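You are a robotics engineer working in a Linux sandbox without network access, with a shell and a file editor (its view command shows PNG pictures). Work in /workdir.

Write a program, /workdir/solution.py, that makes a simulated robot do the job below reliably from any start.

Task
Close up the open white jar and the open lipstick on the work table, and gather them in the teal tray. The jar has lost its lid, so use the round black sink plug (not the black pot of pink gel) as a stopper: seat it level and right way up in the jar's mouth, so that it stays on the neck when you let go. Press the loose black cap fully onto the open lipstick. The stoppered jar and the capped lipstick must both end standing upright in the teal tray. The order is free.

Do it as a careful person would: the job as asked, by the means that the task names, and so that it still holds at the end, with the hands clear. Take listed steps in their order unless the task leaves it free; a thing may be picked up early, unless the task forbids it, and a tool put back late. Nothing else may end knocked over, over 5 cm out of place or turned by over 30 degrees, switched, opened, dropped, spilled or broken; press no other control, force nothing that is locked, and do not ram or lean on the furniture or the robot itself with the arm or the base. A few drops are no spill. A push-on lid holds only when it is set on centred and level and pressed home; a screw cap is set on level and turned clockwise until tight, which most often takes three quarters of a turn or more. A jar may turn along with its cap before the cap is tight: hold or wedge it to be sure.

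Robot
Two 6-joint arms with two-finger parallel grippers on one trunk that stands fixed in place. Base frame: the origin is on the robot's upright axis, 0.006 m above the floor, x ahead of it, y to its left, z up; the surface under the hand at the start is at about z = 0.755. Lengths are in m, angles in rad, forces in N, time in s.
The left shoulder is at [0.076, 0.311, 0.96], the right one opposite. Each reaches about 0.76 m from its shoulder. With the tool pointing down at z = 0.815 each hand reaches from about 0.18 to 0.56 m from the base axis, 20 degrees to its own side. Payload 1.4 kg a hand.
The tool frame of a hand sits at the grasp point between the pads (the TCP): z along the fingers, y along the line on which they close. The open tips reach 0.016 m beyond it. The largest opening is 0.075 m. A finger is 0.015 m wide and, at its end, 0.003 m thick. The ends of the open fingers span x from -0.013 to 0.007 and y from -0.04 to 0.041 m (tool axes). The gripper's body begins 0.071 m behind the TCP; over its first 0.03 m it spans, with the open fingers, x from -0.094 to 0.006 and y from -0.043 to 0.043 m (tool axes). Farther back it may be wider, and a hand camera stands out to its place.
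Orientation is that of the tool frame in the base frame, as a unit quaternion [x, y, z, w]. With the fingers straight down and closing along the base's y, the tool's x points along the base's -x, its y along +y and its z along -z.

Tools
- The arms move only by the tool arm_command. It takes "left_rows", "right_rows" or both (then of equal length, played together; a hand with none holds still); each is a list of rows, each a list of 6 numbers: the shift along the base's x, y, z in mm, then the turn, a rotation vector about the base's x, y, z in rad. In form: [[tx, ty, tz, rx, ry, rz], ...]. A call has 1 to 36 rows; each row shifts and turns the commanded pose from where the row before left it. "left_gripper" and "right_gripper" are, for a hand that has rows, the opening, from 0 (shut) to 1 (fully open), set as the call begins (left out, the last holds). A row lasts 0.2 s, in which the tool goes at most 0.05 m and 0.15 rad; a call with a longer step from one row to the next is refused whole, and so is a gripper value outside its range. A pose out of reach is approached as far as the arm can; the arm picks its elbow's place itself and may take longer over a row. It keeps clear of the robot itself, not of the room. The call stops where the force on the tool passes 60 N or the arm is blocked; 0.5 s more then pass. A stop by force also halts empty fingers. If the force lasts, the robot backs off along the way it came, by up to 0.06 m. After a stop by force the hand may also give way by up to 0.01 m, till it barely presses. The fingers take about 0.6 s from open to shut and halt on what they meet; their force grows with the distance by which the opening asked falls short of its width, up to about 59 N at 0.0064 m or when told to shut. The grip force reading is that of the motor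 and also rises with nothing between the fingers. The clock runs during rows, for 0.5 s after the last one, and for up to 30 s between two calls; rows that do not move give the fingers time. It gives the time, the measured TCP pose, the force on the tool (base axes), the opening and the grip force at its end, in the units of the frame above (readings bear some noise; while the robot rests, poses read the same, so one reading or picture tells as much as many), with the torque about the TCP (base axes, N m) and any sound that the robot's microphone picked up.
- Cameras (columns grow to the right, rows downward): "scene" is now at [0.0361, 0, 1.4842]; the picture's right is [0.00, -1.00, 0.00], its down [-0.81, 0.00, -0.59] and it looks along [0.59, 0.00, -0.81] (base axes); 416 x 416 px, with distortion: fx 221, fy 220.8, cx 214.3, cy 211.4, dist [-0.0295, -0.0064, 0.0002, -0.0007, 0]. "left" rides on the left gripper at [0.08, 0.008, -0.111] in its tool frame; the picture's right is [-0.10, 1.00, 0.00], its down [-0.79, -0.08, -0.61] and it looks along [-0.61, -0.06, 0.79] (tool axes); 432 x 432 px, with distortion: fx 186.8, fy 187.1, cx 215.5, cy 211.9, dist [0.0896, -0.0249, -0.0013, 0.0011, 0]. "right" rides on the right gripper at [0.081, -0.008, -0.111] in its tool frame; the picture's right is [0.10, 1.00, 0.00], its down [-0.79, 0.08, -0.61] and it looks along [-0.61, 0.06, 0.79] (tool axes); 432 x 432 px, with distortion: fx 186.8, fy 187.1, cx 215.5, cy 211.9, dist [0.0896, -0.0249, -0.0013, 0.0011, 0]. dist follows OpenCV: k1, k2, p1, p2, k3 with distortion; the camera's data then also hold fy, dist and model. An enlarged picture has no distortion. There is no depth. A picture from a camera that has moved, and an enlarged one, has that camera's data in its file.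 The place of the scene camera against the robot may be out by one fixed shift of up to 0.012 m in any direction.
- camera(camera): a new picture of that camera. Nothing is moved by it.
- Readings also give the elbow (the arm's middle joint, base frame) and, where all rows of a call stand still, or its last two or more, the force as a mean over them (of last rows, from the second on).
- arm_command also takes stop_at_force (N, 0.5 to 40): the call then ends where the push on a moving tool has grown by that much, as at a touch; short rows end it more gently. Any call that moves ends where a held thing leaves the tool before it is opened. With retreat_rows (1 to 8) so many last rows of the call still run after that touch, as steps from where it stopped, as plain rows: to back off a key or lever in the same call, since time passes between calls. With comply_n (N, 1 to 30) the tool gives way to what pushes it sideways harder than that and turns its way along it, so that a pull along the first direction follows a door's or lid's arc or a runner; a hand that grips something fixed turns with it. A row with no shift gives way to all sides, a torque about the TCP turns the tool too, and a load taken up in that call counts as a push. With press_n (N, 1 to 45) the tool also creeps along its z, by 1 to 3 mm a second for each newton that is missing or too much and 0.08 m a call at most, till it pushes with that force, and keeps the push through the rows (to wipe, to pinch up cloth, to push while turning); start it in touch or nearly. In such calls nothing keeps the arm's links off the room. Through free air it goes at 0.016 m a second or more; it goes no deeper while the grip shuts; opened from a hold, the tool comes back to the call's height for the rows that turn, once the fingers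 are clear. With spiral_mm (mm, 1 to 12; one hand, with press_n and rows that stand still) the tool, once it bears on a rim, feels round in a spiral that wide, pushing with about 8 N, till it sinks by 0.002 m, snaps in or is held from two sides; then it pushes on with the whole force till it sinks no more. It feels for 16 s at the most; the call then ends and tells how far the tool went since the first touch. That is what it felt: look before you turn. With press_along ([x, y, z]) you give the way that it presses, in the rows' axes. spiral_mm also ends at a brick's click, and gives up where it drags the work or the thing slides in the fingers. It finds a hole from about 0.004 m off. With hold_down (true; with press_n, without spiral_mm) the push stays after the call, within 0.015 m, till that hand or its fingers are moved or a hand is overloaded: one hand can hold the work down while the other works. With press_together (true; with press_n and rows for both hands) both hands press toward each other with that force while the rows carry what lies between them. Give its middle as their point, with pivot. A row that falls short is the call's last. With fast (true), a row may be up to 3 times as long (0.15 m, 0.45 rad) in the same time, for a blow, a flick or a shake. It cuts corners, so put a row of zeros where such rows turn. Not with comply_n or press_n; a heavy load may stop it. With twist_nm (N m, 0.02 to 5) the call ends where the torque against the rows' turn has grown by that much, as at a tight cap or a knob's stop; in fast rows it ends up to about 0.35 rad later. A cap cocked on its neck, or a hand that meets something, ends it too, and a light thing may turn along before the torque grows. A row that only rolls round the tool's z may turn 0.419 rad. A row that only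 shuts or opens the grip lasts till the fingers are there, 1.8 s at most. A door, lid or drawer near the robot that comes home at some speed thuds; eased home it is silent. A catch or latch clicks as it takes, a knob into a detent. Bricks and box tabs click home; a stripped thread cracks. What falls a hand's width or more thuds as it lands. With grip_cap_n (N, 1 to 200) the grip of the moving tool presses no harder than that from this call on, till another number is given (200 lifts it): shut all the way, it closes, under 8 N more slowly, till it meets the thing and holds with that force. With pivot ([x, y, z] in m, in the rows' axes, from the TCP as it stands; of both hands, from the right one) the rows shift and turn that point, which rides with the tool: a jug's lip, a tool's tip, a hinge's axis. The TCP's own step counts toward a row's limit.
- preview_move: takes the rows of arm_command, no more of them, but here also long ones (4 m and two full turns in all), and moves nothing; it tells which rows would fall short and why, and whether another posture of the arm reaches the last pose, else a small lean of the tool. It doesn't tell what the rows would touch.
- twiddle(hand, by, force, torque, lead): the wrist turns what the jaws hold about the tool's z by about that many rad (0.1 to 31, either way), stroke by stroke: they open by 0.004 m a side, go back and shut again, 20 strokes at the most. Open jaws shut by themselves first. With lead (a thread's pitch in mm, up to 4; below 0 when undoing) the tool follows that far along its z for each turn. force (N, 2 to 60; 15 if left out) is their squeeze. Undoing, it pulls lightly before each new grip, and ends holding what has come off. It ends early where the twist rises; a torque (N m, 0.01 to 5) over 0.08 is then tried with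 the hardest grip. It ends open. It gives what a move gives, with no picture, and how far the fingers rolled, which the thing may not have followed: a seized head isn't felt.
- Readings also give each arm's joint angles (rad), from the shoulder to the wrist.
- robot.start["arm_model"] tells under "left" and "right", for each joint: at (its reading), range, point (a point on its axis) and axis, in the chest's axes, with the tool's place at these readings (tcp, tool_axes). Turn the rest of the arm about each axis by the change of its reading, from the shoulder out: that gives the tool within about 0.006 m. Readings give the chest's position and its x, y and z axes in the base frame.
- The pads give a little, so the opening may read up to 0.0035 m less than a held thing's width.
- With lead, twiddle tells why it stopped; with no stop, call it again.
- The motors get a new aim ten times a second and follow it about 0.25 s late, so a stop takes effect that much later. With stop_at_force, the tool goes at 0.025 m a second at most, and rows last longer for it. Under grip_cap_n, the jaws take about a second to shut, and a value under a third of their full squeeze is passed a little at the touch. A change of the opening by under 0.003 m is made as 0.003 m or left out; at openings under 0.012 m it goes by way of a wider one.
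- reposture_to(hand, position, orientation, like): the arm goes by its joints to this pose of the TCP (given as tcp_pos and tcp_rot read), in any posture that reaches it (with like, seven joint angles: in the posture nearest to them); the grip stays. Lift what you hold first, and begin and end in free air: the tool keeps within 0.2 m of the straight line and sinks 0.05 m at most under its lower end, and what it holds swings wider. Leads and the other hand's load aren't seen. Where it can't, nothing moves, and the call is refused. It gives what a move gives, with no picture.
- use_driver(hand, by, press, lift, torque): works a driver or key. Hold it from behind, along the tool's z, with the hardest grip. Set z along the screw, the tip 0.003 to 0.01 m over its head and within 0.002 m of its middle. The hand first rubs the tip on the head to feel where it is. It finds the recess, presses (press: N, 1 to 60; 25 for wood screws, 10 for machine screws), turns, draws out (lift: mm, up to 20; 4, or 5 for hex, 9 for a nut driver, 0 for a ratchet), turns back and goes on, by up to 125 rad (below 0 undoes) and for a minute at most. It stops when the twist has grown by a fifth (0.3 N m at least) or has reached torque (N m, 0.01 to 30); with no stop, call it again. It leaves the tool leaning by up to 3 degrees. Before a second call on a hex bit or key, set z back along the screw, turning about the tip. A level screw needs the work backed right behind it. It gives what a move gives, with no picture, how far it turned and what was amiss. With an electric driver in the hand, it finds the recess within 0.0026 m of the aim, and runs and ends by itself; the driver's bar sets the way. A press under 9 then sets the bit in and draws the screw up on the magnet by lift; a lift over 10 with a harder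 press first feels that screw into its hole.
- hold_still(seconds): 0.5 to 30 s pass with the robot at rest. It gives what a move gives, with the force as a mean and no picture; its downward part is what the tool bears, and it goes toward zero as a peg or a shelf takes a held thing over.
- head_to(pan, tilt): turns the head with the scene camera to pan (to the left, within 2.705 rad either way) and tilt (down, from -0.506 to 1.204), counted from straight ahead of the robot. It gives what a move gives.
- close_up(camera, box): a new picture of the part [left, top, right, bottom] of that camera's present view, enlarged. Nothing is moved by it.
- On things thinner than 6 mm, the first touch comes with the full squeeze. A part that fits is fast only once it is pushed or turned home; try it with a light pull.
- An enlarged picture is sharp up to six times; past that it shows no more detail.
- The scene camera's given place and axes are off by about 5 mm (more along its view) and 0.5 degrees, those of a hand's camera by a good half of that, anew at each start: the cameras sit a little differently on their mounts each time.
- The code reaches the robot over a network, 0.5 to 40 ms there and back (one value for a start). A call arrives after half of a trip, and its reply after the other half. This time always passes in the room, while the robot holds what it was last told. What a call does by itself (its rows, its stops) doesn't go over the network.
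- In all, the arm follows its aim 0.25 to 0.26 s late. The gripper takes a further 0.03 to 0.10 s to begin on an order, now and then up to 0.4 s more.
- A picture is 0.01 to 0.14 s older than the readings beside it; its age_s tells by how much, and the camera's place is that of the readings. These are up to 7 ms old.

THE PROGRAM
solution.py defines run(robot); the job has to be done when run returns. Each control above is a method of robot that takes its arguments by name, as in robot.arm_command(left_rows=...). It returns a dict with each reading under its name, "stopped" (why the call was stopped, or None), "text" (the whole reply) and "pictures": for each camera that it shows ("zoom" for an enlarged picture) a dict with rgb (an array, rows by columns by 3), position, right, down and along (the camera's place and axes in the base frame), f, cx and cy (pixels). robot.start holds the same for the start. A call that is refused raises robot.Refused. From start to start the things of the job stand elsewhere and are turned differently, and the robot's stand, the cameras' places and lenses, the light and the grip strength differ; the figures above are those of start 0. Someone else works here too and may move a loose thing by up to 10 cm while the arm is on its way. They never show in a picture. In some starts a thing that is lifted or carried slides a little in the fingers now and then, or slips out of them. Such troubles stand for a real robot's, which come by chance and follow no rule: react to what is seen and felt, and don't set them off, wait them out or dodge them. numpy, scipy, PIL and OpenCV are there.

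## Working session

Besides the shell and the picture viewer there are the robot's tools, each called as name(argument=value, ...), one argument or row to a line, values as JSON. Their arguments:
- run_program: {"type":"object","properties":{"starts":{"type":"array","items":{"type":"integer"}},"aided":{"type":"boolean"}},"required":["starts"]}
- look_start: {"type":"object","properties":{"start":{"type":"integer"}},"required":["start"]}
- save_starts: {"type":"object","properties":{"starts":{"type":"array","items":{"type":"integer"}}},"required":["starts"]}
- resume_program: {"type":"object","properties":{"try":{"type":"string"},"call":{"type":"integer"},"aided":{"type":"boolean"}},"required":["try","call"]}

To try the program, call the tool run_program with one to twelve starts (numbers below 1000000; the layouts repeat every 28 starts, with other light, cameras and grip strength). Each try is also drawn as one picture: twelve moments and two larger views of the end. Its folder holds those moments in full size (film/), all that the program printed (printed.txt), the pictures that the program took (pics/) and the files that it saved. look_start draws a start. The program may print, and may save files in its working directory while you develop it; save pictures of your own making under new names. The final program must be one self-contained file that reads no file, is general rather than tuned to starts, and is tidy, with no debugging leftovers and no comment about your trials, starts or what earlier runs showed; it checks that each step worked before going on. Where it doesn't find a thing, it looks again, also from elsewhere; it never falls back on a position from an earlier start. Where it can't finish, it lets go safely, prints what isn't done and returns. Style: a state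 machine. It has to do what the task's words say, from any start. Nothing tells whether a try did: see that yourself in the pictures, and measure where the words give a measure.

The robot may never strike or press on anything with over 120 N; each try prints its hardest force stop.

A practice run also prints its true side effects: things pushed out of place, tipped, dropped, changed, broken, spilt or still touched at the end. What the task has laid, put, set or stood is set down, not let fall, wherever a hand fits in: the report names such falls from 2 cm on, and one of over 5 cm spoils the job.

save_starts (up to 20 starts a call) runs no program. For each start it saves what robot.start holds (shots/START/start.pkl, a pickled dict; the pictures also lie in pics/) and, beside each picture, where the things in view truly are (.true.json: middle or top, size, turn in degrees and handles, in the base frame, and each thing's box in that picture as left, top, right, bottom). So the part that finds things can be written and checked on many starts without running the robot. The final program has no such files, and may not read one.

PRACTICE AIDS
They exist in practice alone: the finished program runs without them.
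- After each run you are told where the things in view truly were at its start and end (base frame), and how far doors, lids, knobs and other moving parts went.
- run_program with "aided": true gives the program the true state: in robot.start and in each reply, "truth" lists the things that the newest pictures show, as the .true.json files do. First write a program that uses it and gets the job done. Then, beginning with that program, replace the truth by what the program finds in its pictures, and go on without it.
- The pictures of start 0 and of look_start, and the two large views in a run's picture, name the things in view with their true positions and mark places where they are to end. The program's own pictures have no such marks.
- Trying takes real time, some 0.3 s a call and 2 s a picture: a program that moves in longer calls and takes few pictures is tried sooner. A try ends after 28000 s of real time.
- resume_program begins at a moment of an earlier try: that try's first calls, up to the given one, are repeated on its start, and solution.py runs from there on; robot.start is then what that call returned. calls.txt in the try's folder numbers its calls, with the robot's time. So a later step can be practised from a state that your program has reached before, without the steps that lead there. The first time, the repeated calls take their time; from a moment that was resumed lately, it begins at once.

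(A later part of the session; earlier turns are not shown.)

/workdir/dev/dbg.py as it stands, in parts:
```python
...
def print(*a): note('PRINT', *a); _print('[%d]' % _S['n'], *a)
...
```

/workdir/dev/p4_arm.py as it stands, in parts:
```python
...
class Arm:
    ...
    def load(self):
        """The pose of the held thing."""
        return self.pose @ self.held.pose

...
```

View /tmp/close056.png

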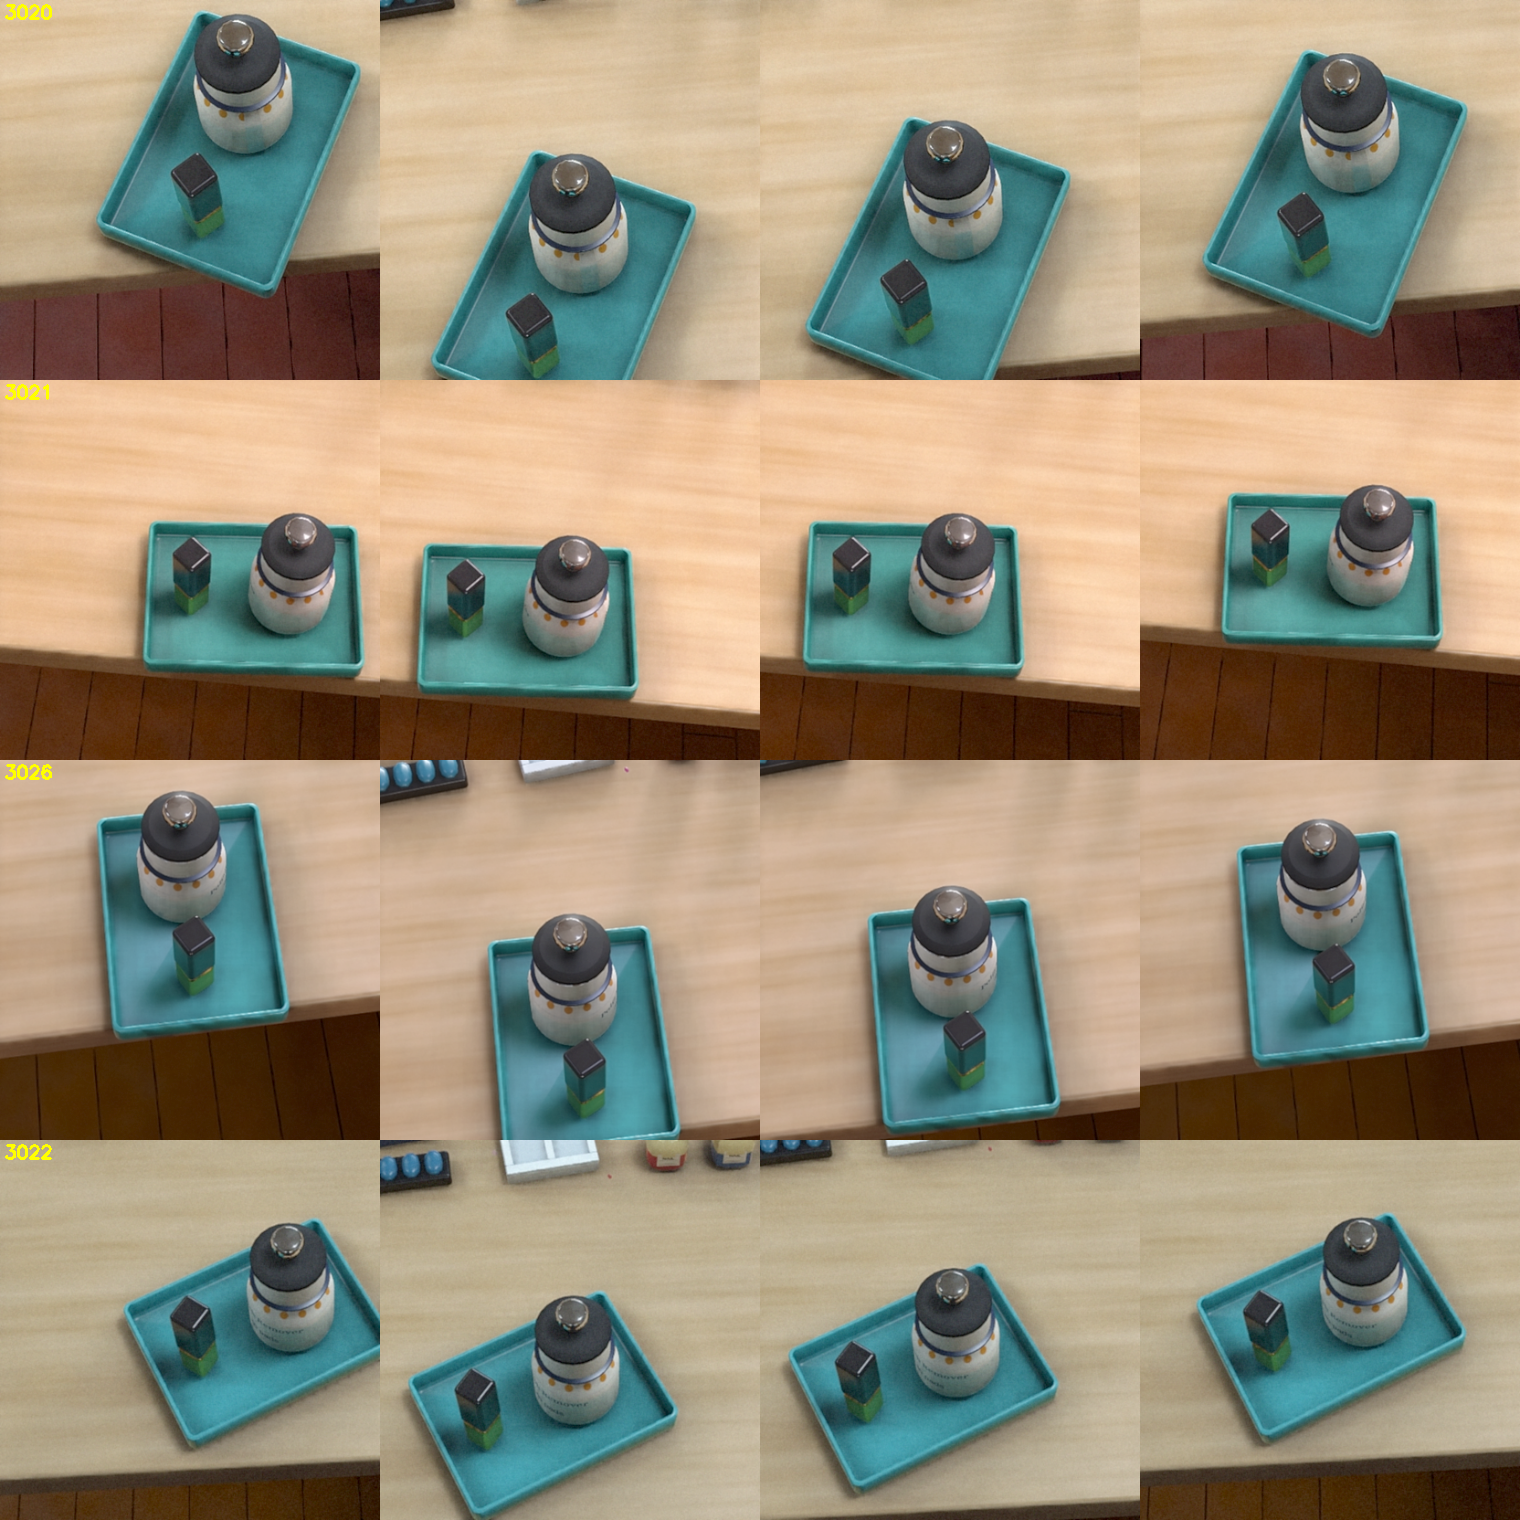

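View /workdir/runs/056_start3026/film.png

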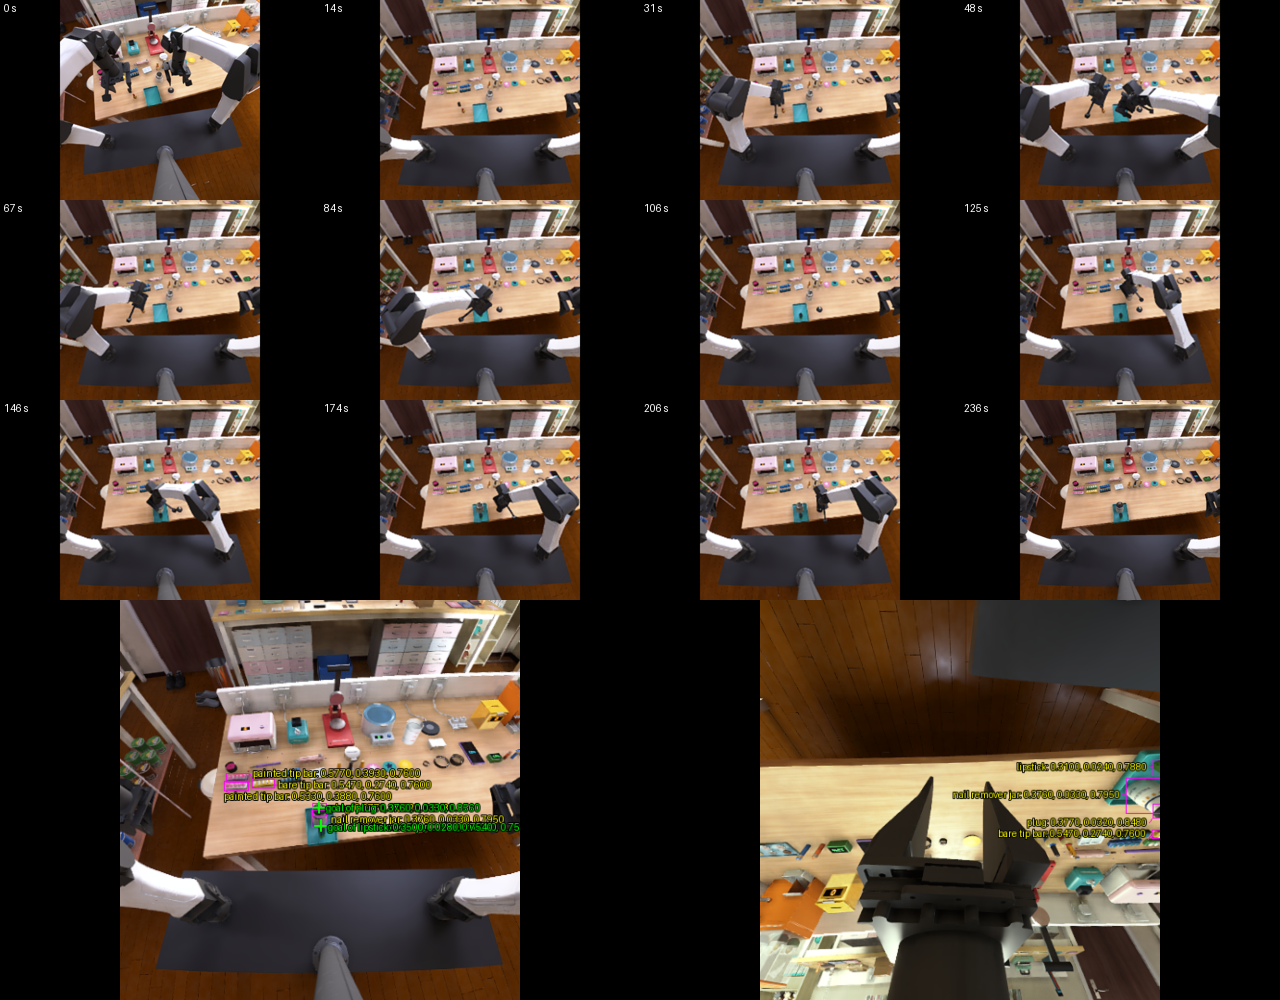

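```bash
cd /workdir && ls runs/056_start3026/film && python3 - <<'E'
import cv2,numpy as np
t=[]
for s in (3026,3027,3023):
    a=cv2.imread(f'runs/056_start{s}/film.png')[760:860,280:520]
    t.append(cv2.resize(a,None,fx=5,fy=4,interpolation=cv2.INTER_CUBIC))
cv2.imwrite('/tmp/lab.png',np.vstack(t))
E
f=$(ls shots/*/pics/*scene*.true.json | head -1); python3 - "$f" <<'E'
import json,sys
d=json.load(open(sys.argv[1]))
L=d if isinstance(d,list) else d.get('things',d)
for t in (L if isinstance(L,list) else L.values()):
    s=json.dumps(t)
    if any(k in s for k in ('"plug','remover jar','lipstick','goal')): print(s[:400])
E
sed -n 225,262p runs/056_start3026/calls.txt | cut -c1-170
```

```text
00_0s.png
01_14s.png
02_31s.png
03_48s.png
04_67s.png
05_84s.png
06_106s.png
07_125s.png
08_146s.png
09_174s.png
10_206s.png
11_236s.png
{"name": "lipstick", "centre": [0.432, 0.224, 0.787], "size": [0.019, 0.019, 0.066], "yaw": 86.0, "tilt": 0, "foot_top_z": [0.754, 0.82], "box": [144, 232, 153, 244]}
{"name": "nail remover jar", "centre": [0.5, -0.078, 0.794], "size": [0.056, 0.056, 0.08], "yaw": 0.0, "tilt": 0, "foot_top_z": [0.754, 0.834], "box": [224, 209, 238, 231]}
{"name": "plug", "centre": [0.409, -0.215, 0.768], "size": [0.048, 0.048, 0.027], "yaw": -96.0, "tilt": 0, "foot_top_z": [0.754, 0.781], "handles": [[0.409, -0.215, 0.777]], "box": [263, 240, 277, 252]}
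{"name": "lipstick cap", "centre": [0.44, 0.17, 0.776], "size": [0.02, 0.02, 0.044], "yaw": 85.0, "tilt": 0, "foot_top_z": [0.754, 0.798], "box": [159, 232, 167, 242]}
225 164.8 s arm_command
226 164.8 s close_up
227 166.0 s arm_command
228 166.0 s close_up
229 167.6 s arm_command
230 167.6 s close_up
231 168.4 s arm_command
232 169.2 s arm_command
233 169.2 s close_up
234 171.8 s arm_command
235 173.1 s arm_command
236 173.8 s arm_command
237 174.5 s arm_command
238 175.2 s arm_command
239 176.0 s arm_command
240 176.9 s arm_command
241 176.9 s close_up
242 178.0 s arm_command
243 178.9 s arm_command
244 179.9 s arm_command
245 181.8 s arm_command
246 183.1 s arm_command
247 186.5 s arm_command
248 186.5 s close_up
249 186.6 s close_up
250 186.7 s close_up
251 186.8 s close_up
252 186.9 s close_up
253 186.9 s close_up
254 187.0 s close_up
255 188.0 s close_up
256 188.0 s close_up
257 188.1 s close_up
258 188.2 s close_up
259 190.1 s arm_command
260 194.8 s arm_command
261 196.1 s arm_command
262 196.1 s close_up
```

View /tmp/lab.png

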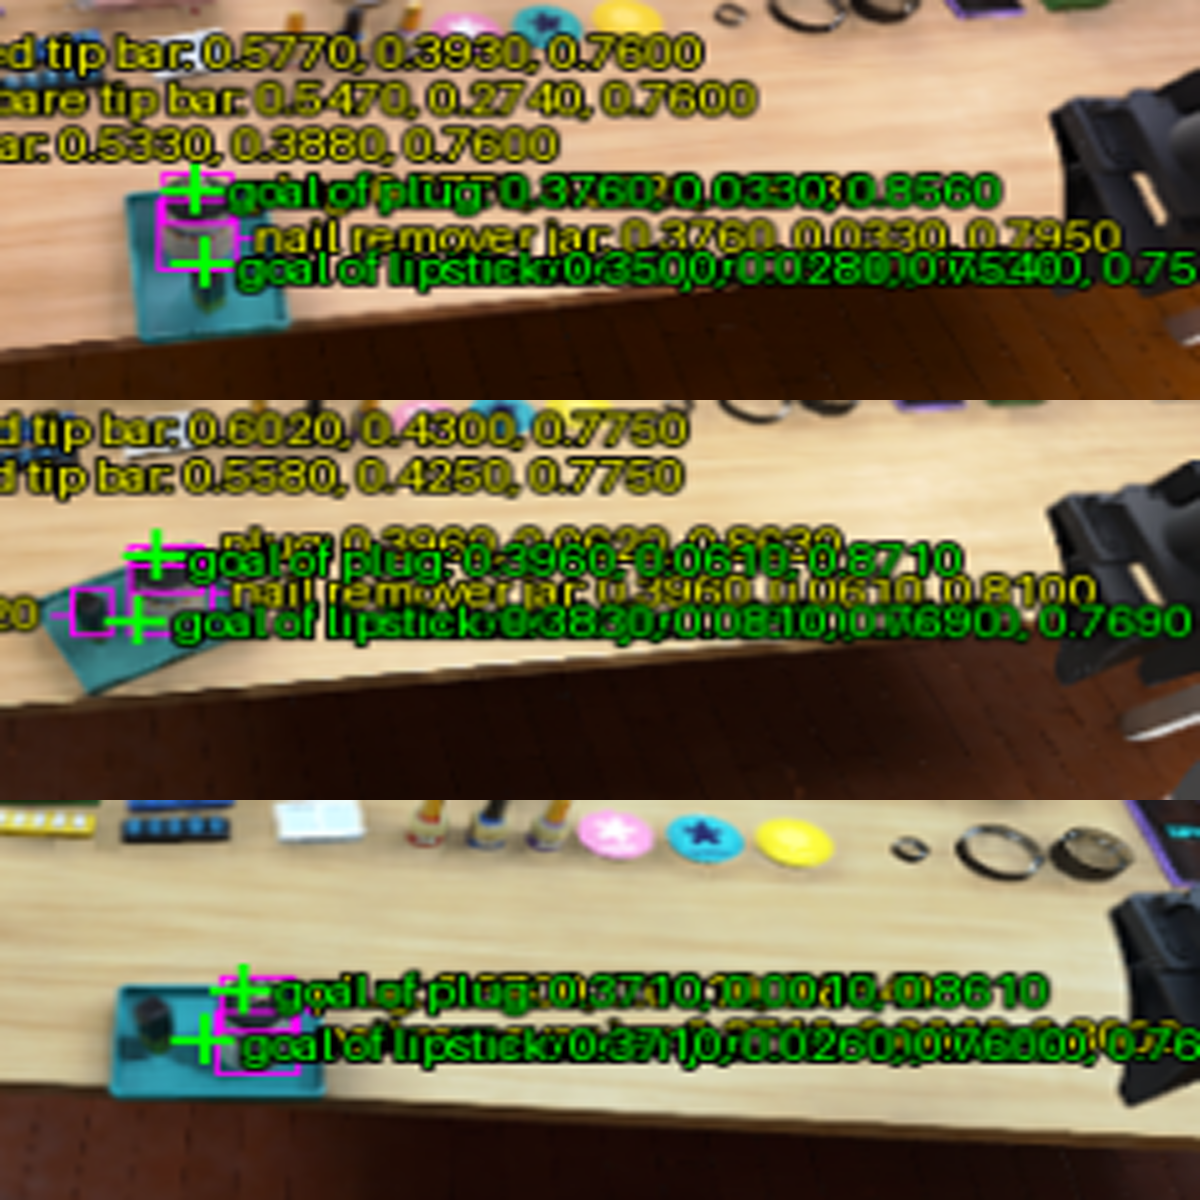

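```bash
cd /workdir && sed -n 1,20p solution.py && sed -n 1150,1546p solution.py
```

```text
"""Cap the lipstick, stopper the white jar with the sink plug, and stand both in the teal tray.

Things are found by sliding colour templates of their shapes over enlarged pictures, and are
measured by fitting the shapes' outlines to the edges there. The arms are soft and their readings
are off, so every fine move is made relative to what the hand's own camera sees. The job itself is
a state machine (class Job) that looks at the table again after every step.
"""
import collections
import contextlib
import functools
import itertools

import cv2
import numpy as np
from scipy.spatial import cKDTree
from scipy.spatial.transform import Rotation

MM = 0.001
DEG = np.pi / 180
UP = np.array([0.0, 0.0, 1.0])
    def posts(self, helper, lipstick):
        """(cost, pose) of places from which the free hand's camera has a clear view of the lipstick."""
        headings = -helper.sign * np.arange(-5, 120, 15) * DEG
        for heading, distance, height in itertools.product(headings, (0.16, 0.22, 0.28, 0.34), (0.15, 0.21, 0.27)):
            post = Pose(lipstick.p + turn(UP * heading) @ [-distance, 0, height], attitude(heading, 35 * DEG))
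            eye = post.apply(helper.mount.p)
            view = self.table.openness(eye, lipstick.apply(UP * 15 * MM), [LIPSTICK, CAP])
            if view > 12 * MM and post.p[0] > 0.25 and helper.reaches(post):
                murk = self.table.murk(eye, lipstick.apply(np.linspace(UP * SLEEVE_TOP, UP * 100 * MM, 12)))
                yield 3 * norm(eye - lipstick.p) + max(0.0, 1 - view / (30 * MM)) + 2 * murk + self.wariness(post), post

    @staticmethod
    def best_post(arm, pose, posts):
        """The helper should look across the holding hand's line of sight, and from its own side."""
        options = [(np.inf, None)]
        for cost, post in posts:
            across = arm.sign * wrap(heading_of(post.R) - heading_of(pose.R))
            if 50 * DEG < across < 135 * DEG:
                options.append((cost + 2 * np.cos(across) ** 2, post))
        return min(options, key=lambda option: option[0])


# ------------------------------------------------------------------------------------- the job

class Job:
    """The state machine. Each state is a method that returns the next state, or raises Setback.

    prepare > survey > choose > approach > take > lift > carry > set_down > let_go > survey ... choose > report
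    The cap goes from carry through thread_cap and press_cap, and on to the tray with the lipstick.
    A thing that has fallen over goes from lift to put_aside. A setback leads to recover.
    """

    GOALS = [(CAP, LIPSTICK), (CAPPED, TRAY), (JAR, TRAY), (PLUG, JAR)]
    PATIENCE = 24           # errands and setbacks together

    def __init__(self, robot):
        self.robot = robot
        self.arms = [Arm(robot, "left"), Arm(robot, "right")]
        self.table = Table(robot, self.arms)
        self.errand = None
        self.origin = None      # where the held thing was picked up
        self.spots = []         # where it has been tried to put it aside
        self.shunned = []       # poses of the hands at setbacks
        self.setbacks = collections.Counter()       # by the thing that was handled
        self.effort = 0

    def run(self):
        state = self.prepare
        while state:
            try:
                state = state()
            except (Setback, self.robot.Refused, np.linalg.LinAlgError, cv2.error) as setback:
                print(f"{state.__name__}: {setback}")
                self.effort += 1
                state = self.recover if self.effort < self.PATIENCE + 8 else self.report

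    @property
    def arm(self):
        return self.errand.arm

    @property
    def place(self):
        """Where the thing of the errand is to end."""
        return self.table.pose_of(self.errand.onto) @ self.errand.place

    @property
    def target(self):
        """The tool's pose that puts the held thing in its place."""
        return self.place @ self.arm.held.pose.inverse()

    @property
    def capped(self):
        return any("snap" in arm.heard for arm in self.arms)

    @property
    def plug_on_jar(self):
        return PLUG not in self.table.missing and self.table.pose_of(PLUG).p[2] > LEVEL + JAR.height - 5 * MM

    @property
    def open_goals(self):
        return [goal for goal in self.GOALS if not (self.capped if CAP in goal else self.table.is_on(*goal))]

    # ---- states

    def prepare(self):
        self.table.clear_view()
        self.table.aim_head()
        return self.survey

    def survey(self):
        table, self.errand = self.table, None
        shapes = [TRAY, JAR, PLUG] + ([CAPPED] if self.capped else [LIPSTICK, CAP])
        table.forget_all_but(shapes)
        table.take_stock(shapes)
        if not (table.clutter or table.missing):
            table.map_clutter()
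        return self.choose

    def choose(self):
        if not self.open_goals or self.effort >= self.PATIENCE:
            return self.report
        self.effort += 1
        goals, hindrances = sorted(self.open_goals, key=lambda goal: self.setbacks[goal[0]] // 3), []
        for plan, goal in itertools.product((self.plan, self.plan_room), goals):
            try:
                self.errand = plan(*goal)
                return self.approach
            except Setback as hindrance:
                hindrances.append(hindrance)
        self.effort += 4
        raise Setback("; ".join(map(str, hindrances[:len(goals)])))

    def approach(self):
        arm, table, shape = self.arm, self.table, self.errand.shape
        grasp = table.pose_of(shape) @ self.errand.hold
        arm.grip(self.errand.opening)
        depth = max(13 * MM, table.things[shape].points[:, 2].max() - grasp.apply(Arm.PAD)[2])
        arm.move(grasp.at_height(max(CRUISE, grasp.p[2] + depth + 42 * MM)))
        if not arm.calibrated:
            table.calibrate(arm)
        arm.move(grasp.raised(depth + 42 * MM))
        table.sight(arm, shape, 35 * MM, tilt=4)
        unhindered = arm.lead
        for height in np.arange(depth + 19 * MM, 20 * MM, -33 * MM):
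            arm.move(grasp.raised(height), 20 * MM, within=4 * MM)
            table.sight(arm, shape, 10 * MM, tilt=1)
        arm.move(grasp.raised(3 * MM), 12 * MM, within=4 * MM)
        for _ in range(4):
            if norm(arm.lead - unhindered) > 2 * arm.PLAY:
                raise Setback("something is in the hand's way")
            table.sight(arm, shape, 8 * MM)
            if norm(grasp.p - arm.pose.p) < 2 * MM:
                break
            arm.move(grasp, within=1.5 * MM)
        if norm(grasp.p - arm.pose.p) > 4 * MM:
            raise Setback(f"cannot get the fingers around the {shape.name}")
        return self.take

    def take(self):
        arm, shape = self.arm, self.errand.shape
        arm.grip(0, 6)
        arm.grip(0, 55)
        if abs(arm.width - self.errand.grip_width) > 6 * MM:
            raise Setback(f"the fingers missed the {shape.name}")
        self.origin, self.spots = self.table.things.pop(shape).pose, []
        arm.held = Body(shape, arm.pose.inverse() @ self.origin)
        return self.lift

    def lift(self):
        arm = self.arm
        arm.ease_up(2 * MM)
        arm.move(arm.pose.raised(15 * MM), 15 * MM)
        self.table.sight_load(arm)
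        return self.carry if self.errand.onto else self.put_aside

    def carry(self):
        arm, table, onto = self.arm, self.table, self.errand.onto
        top = table.things[onto].points[:, 2].max() + 22 * MM
        self.ferry(self.place.at_height(top))
        table.sight_load(arm)
        table.sight(arm, onto, 20 * MM, tilt=2)
        arm.move(self.target.raised(top - self.place.p[2]), 15 * MM, within=4 * MM)
        return self.thread_cap if onto is LIPSTICK else self.set_down

    def thread_cap(self):
        """Lower the cap over the bullet and the sleeve, watched by both hands' cameras."""
        arm, table = self.arm, self.table
        lipstick = table.things[LIPSTICK]
        helper = table.other(arm)
        helper.grip(Arm.OPENING)
        helper.move(self.errand.post, 40 * MM)
        for _ in range(6):
            if not arm.hemmed_in(-UP * 85 * MM):
                break
            helper.shift(np.array([0, 20 * MM * helper.sign, 0]))
        table.sight(helper, LIPSTICK, 50 * MM, tilt=4, afar=True)
        table.sight_load(arm)
        if arm.held.pose.inverse().apply(Arm.PAD)[2] > CAP.height - 4 * MM:
            raise Setback("the cap has slid too far in the fingers")
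        for _ in range(3):
            table.sight_pair(arm, helper, True)
            if arm.load.tilt < 1.2 * DEG:
                break
            arm.move(self.place.at_height(arm.load.p[2]) @ arm.held.pose.inverse())

        def mouth():
            table.sight_pair(arm, helper, arm.load.p[2] > lipstick.points[:, 2].max() + 4 * MM)
            return lipstick.pose.apply(UP * SLEEVE_TOP)

        try:
            self.lower(mouth, 0.55 * MM, 1.4 * MM, through=True)
        except Setback:
            # The cap's ends look alike. If it stops on the bullet's very tip, it is upside down.
            if abs(arm.load.p[2] - lipstick.points[:, 2].max()) < 2.5 * MM:
                flip = Pose(UP * CAP.height, turn([np.pi, 0, 0]))
                arm.held.pose, self.origin = arm.held.pose @ flip, self.origin @ flip
            raise
        finally:
            lipstick.pose = lipstick.pose.levelled()
        return self.press_cap

    def press_cap(self):
        arm, table = self.arm, self.table
        table.clear_view()
        self.lower(lambda: self.place.p, 4 * MM, 4 * MM)
        height, force = arm.pose.p[2], 0
        while not self.capped and force < 48:
            arm.push(3)
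            force += 3
        arm.push(3)
        while force >= 0 and arm.pose.p[2] < height + 2 * MM:
            arm.push(-3)
            force -= 3
        if not self.capped:
            raise Setback("the cap does not snap home")
        arm.held = Body(CAPPED, arm.held.pose @ Pose(-UP * SHOULDER))
        self.origin = arm.load.levelled()
        table.prove(arm)
        table.forget_all_but([TRAY, JAR, PLUG])
        table.take_stock([JAR, PLUG], effort=1)
        self.errand = self.plan(CAPPED, TRAY)
        return self.lift

    def set_down(self):
        arm, table, shape, onto = self.arm, self.table, self.errand.shape, self.errand.onto
        tolerance, brink = np.multiply((0.8, 2.2) if onto is JAR else (4, 9), MM)

        def seat():
            if onto is JAR or arm.load.p[2] > self.place.p[2] + 12 * MM:
                table.sight(arm, onto, 8 * MM)
            return self.place.p

        for _ in range(3):
            self.lower(seat, tolerance, brink)
            table.sight_load(arm)
            miss = self.place.p - arm.load.p
            if abs(miss[2]) < brink + 2 * MM and norm(miss[:2]) < 2.7 * tolerance and arm.load.tilt < 5 * DEG:
                table.enter(shape, Body(shape, arm.load.levelled().at_height(self.place.p[2])))
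                table.prove(arm)
                return self.let_go
            arm.ease_up(3 * MM)
            arm.move(self.target.raised(15 * MM), 12 * MM, within=5 * MM)
        raise Setback(f"cannot seat the {shape.name} on the {onto.name}")

    def put_aside(self):
        """Set the held thing on a free part of the table, near where it came from."""
        arm, table, errand, shape = self.arm, self.table, self.errand, self.arm.held.shape
        arm.ease_up(3 * MM)
        arm.move(arm.pose.at_height(max(CRUISE, arm.pose.p[2])), 20 * MM, within=10 * MM)
        with contextlib.suppress(Setback):
            table.sight_load(arm)
        place = self.origin if errand.onto else errand.place
        self.ferry(place.at_height(LEVEL + 90 * MM))
        table.take_stock(list(table.things), effort=1)
        middle = place.apply(shape.middle)
        self.spots.append(table.free_spot(middle, shape, self.spots))
        place = place.shifted(self.spots[-1] - middle)
        errand.onto, errand.place = None, shape.grounded(place).raised(LEVEL)
        with contextlib.suppress(Setback):
            table.sight_load(arm)
        self.ferry(self.place.raised(50 * MM))
        self.lower(lambda: self.place.p, 28 * MM, 22 * MM)
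        settled, = shape.resting(shape.fallen if place.tilt > 60 * DEG else 0, [place.yaw])
        table.enter(shape, Body(shape, settled.shifted(self.spots[-1])))
        return self.let_go

    def let_go(self):
        arm = self.arm
        arm.held = None
        arm.grip(arm.width + 5 * MM)
        arm.grip(self.errand.opening)
        arm.move(arm.pose.raised(50 * MM), 12 * MM)
        return self.survey

    def recover(self):
        self.shunned += [arm.pose for arm in self.arms if not arm.parked]
        if not self.errand:
            return self.prepare if self.table.tone is None else self.survey
        self.setbacks[self.errand.shape] += 1
        if self.arm.held and len(self.spots) < 3 and self.effort < self.PATIENCE + 5:
            return self.put_aside
        if self.setbacks[self.errand.shape] % 3 == 0:       # it may have been mistaken for something else
            self.table.things.pop(self.errand.shape, None)
        return self.let_go

    def report(self):
        for shape, onto in self.open_goals:
            print(f"not done: the {shape.name} is not {'upright in' if onto is TRAY else 'seated on'} the {onto.name}")
        if not self.open_goals:
            print("done")

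    # ---- helpers

    def plan(self, shape, onto):
        """The next errand toward a goal: the goal itself, or what has to come before it."""
        table = self.table
        if not any(arm.held for arm in self.arms):
            for thing in (onto, shape):
                if table.pose_of(thing).tilt > 20 * DEG:
                    return self.plan_aside(thing)
            if shape is JAR and self.plug_on_jar:
                return self.plan_aside(PLUG)
        if shape is PLUG and not table.is_on(JAR, TRAY):
            raise Setback("the jar has to go into the tray before the loose plug goes on")
        spot = self.spot_in_tray(shape) if onto is TRAY else UP * PERCHES[shape][1][0]
        places = shape.resting(0, COMPASS[::6] if shape is CAP else COMPASS)
        return Errand(table, self.shunned, shape, onto, [place.shifted(spot) for place in places])

    def plan_room(self, shape, onto):
        """Where no hand gets at a thing, take away a neighbour without which one would."""
        things = self.table.things
        for neighbour, body in list(things.items()):
            if neighbour not in (shape, TRAY):
                with contextlib.suppress(Setback):
                    errand = self.plan_aside(PLUG if neighbour is JAR and self.plug_on_jar else neighbour)
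                    things[neighbour] = Body(neighbour, errand.place)
                    self.plan(shape, onto)
                    things[neighbour] = body
                    return errand
                things[neighbour] = body
        raise Setback(f"cannot make room for the {shape.name}")

    def plan_aside(self, shape):
        """Stand a thing in front of an arm. If it lies at the tray or points the wrong way, first lay it down there.

        The table limits the hand's lean, so the thing may be set on its edge and left to settle."""
        table, start = self.table, self.table.pose_of(shape)
        spots = [table.free_spot([0.38, 0.25 * arm.sign, LEVEL], shape, []) for arm in self.arms]
        rolls = [Pose(R=turn(UP * angle)) for angle in (COMPASS[::6] if start.tilt > 135 * DEG else [0])]
        ways = [((90, 110), COMPASS[9:16]), ((90, 110), COMPASS[6::12])]
        if not (start.lying and table.at_tray(start.apply(shape.middle), 60 * MM)):
            ways.insert(0, ((0, 45 if shape is PLUG else 6), COMPASS))
        for tilts, yaws in ways:
            places = [pose.shifted(spot) @ roll for tilt, spot, roll in itertools.product(tilts, spots, rolls)
                      for pose in shape.resting(tilt * DEG, yaws)]
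            with contextlib.suppress(Setback):
                return Errand(table, self.shunned, shape, None, places)
        raise Setback(f"no arm can stand the {shape.name} up")

    def spot_in_tray(self, shape):
        """The two things go to opposite ends of the tray; the first leaves the other the end that is nearer to it."""
        tray = self.table.pose_of(TRAY)
        other = self.table.things.get(CAPPED if shape is JAR else JAR)
        along = tray.inverse().apply(other.middle)[0] if other else 1
        return np.r_[np.copysign(26 * MM if shape is JAR else 42 * MM, -along), 0, TRAY_FLOOR]

    def ferry(self, place):
        """Take the held thing over to a pose, as low as the things on the way allow."""
        arm, table = self.arm, self.table
        start, end = arm.pose, place @ arm.held.pose.inverse()
        way = [start.stepped(start.step_to(end) * share) for share in np.linspace(0.1, 1, 20)]
        for height in end.p[2] + np.arange(0, 130, 10) * MM:
            if min(table.clearance(pose.at_height(height), arm.width, [], arm.held) for pose in way) > 14 * MM:
                break
        arm.move(start.at_height(max(height, start.p[2])), 20 * MM, within=6 * MM)
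        arm.move(end.at_height(height), 20 * MM)

    def lower(self, seat, tolerance, brink, through=False):
        """Lower the load in small steps onto, or `through`, the point that seat() measures anew each time.

        The shoulder sinks in jerks, so the last millimetres are aimed along its arc. The load has landed when
        it lags behind its command while it seems less than `brink` above the seat. A sideways move in touch
        would only drag the seat along, so a load that lands off centre is lifted clear again."""
        arm, arc, glide = self.arm, self.arm.arc, 4.5 * MM
        lag, expected, close = 0.0, np.inf, False
        for attempt in range(140):
            miss = seat() - arm.load.p
            gap = -miss[2]
            off = norm((miss + arc * np.clip(gap, 0, glide))[:2]) / tolerance / (1 + attempt / 200)
            if through and gap < -2.5 * MM:
                return
            lag = max(0.0, lag + gap - expected) if close == (gap < brink) else 0.0
            close = gap < brink
            landed = lag > 5 * MM + np.clip(gap, 0, 8 * MM) + (4 * MM if through and off < 1 else 0)
            lean = max(abs(arm.load.tilt - self.errand.place.tilt), self.table.pose_of(self.errand.onto).tilt)
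            if lag > 2 * arm.PLAY or gap < -12 * MM - tolerance or lean > 8 * DEG:
                break
            if close and off < 2 and landed and not through:
                arm.nudge(arc * lag)
                return
            if close and (off > 2 or landed):
                arm.ease_up(3 * MM + 0.3 * lag - min(gap, 0))
                down = -np.inf
            elif close or off < 1 and gap < glide:
                down = 2 * MM
                arm.nudge(-arc * down)
            else:
                down = gap - 2 * MM - MM * off ** 2 if off > 1 else gap
                down = np.clip(down, 0, np.clip(0.35 * gap, 2 * MM, 7 * tolerance))
                go = arm.shift if gap > 10 * MM else arm.nudge
                go(miss + UP * (gap - down) + (arc - UP) * min(gap - down, glide))
            expected = gap - down
        raise Setback(f"the {arm.held.shape.name} does not go down into its place")


def run(robot):
    Job(robot).run()
```

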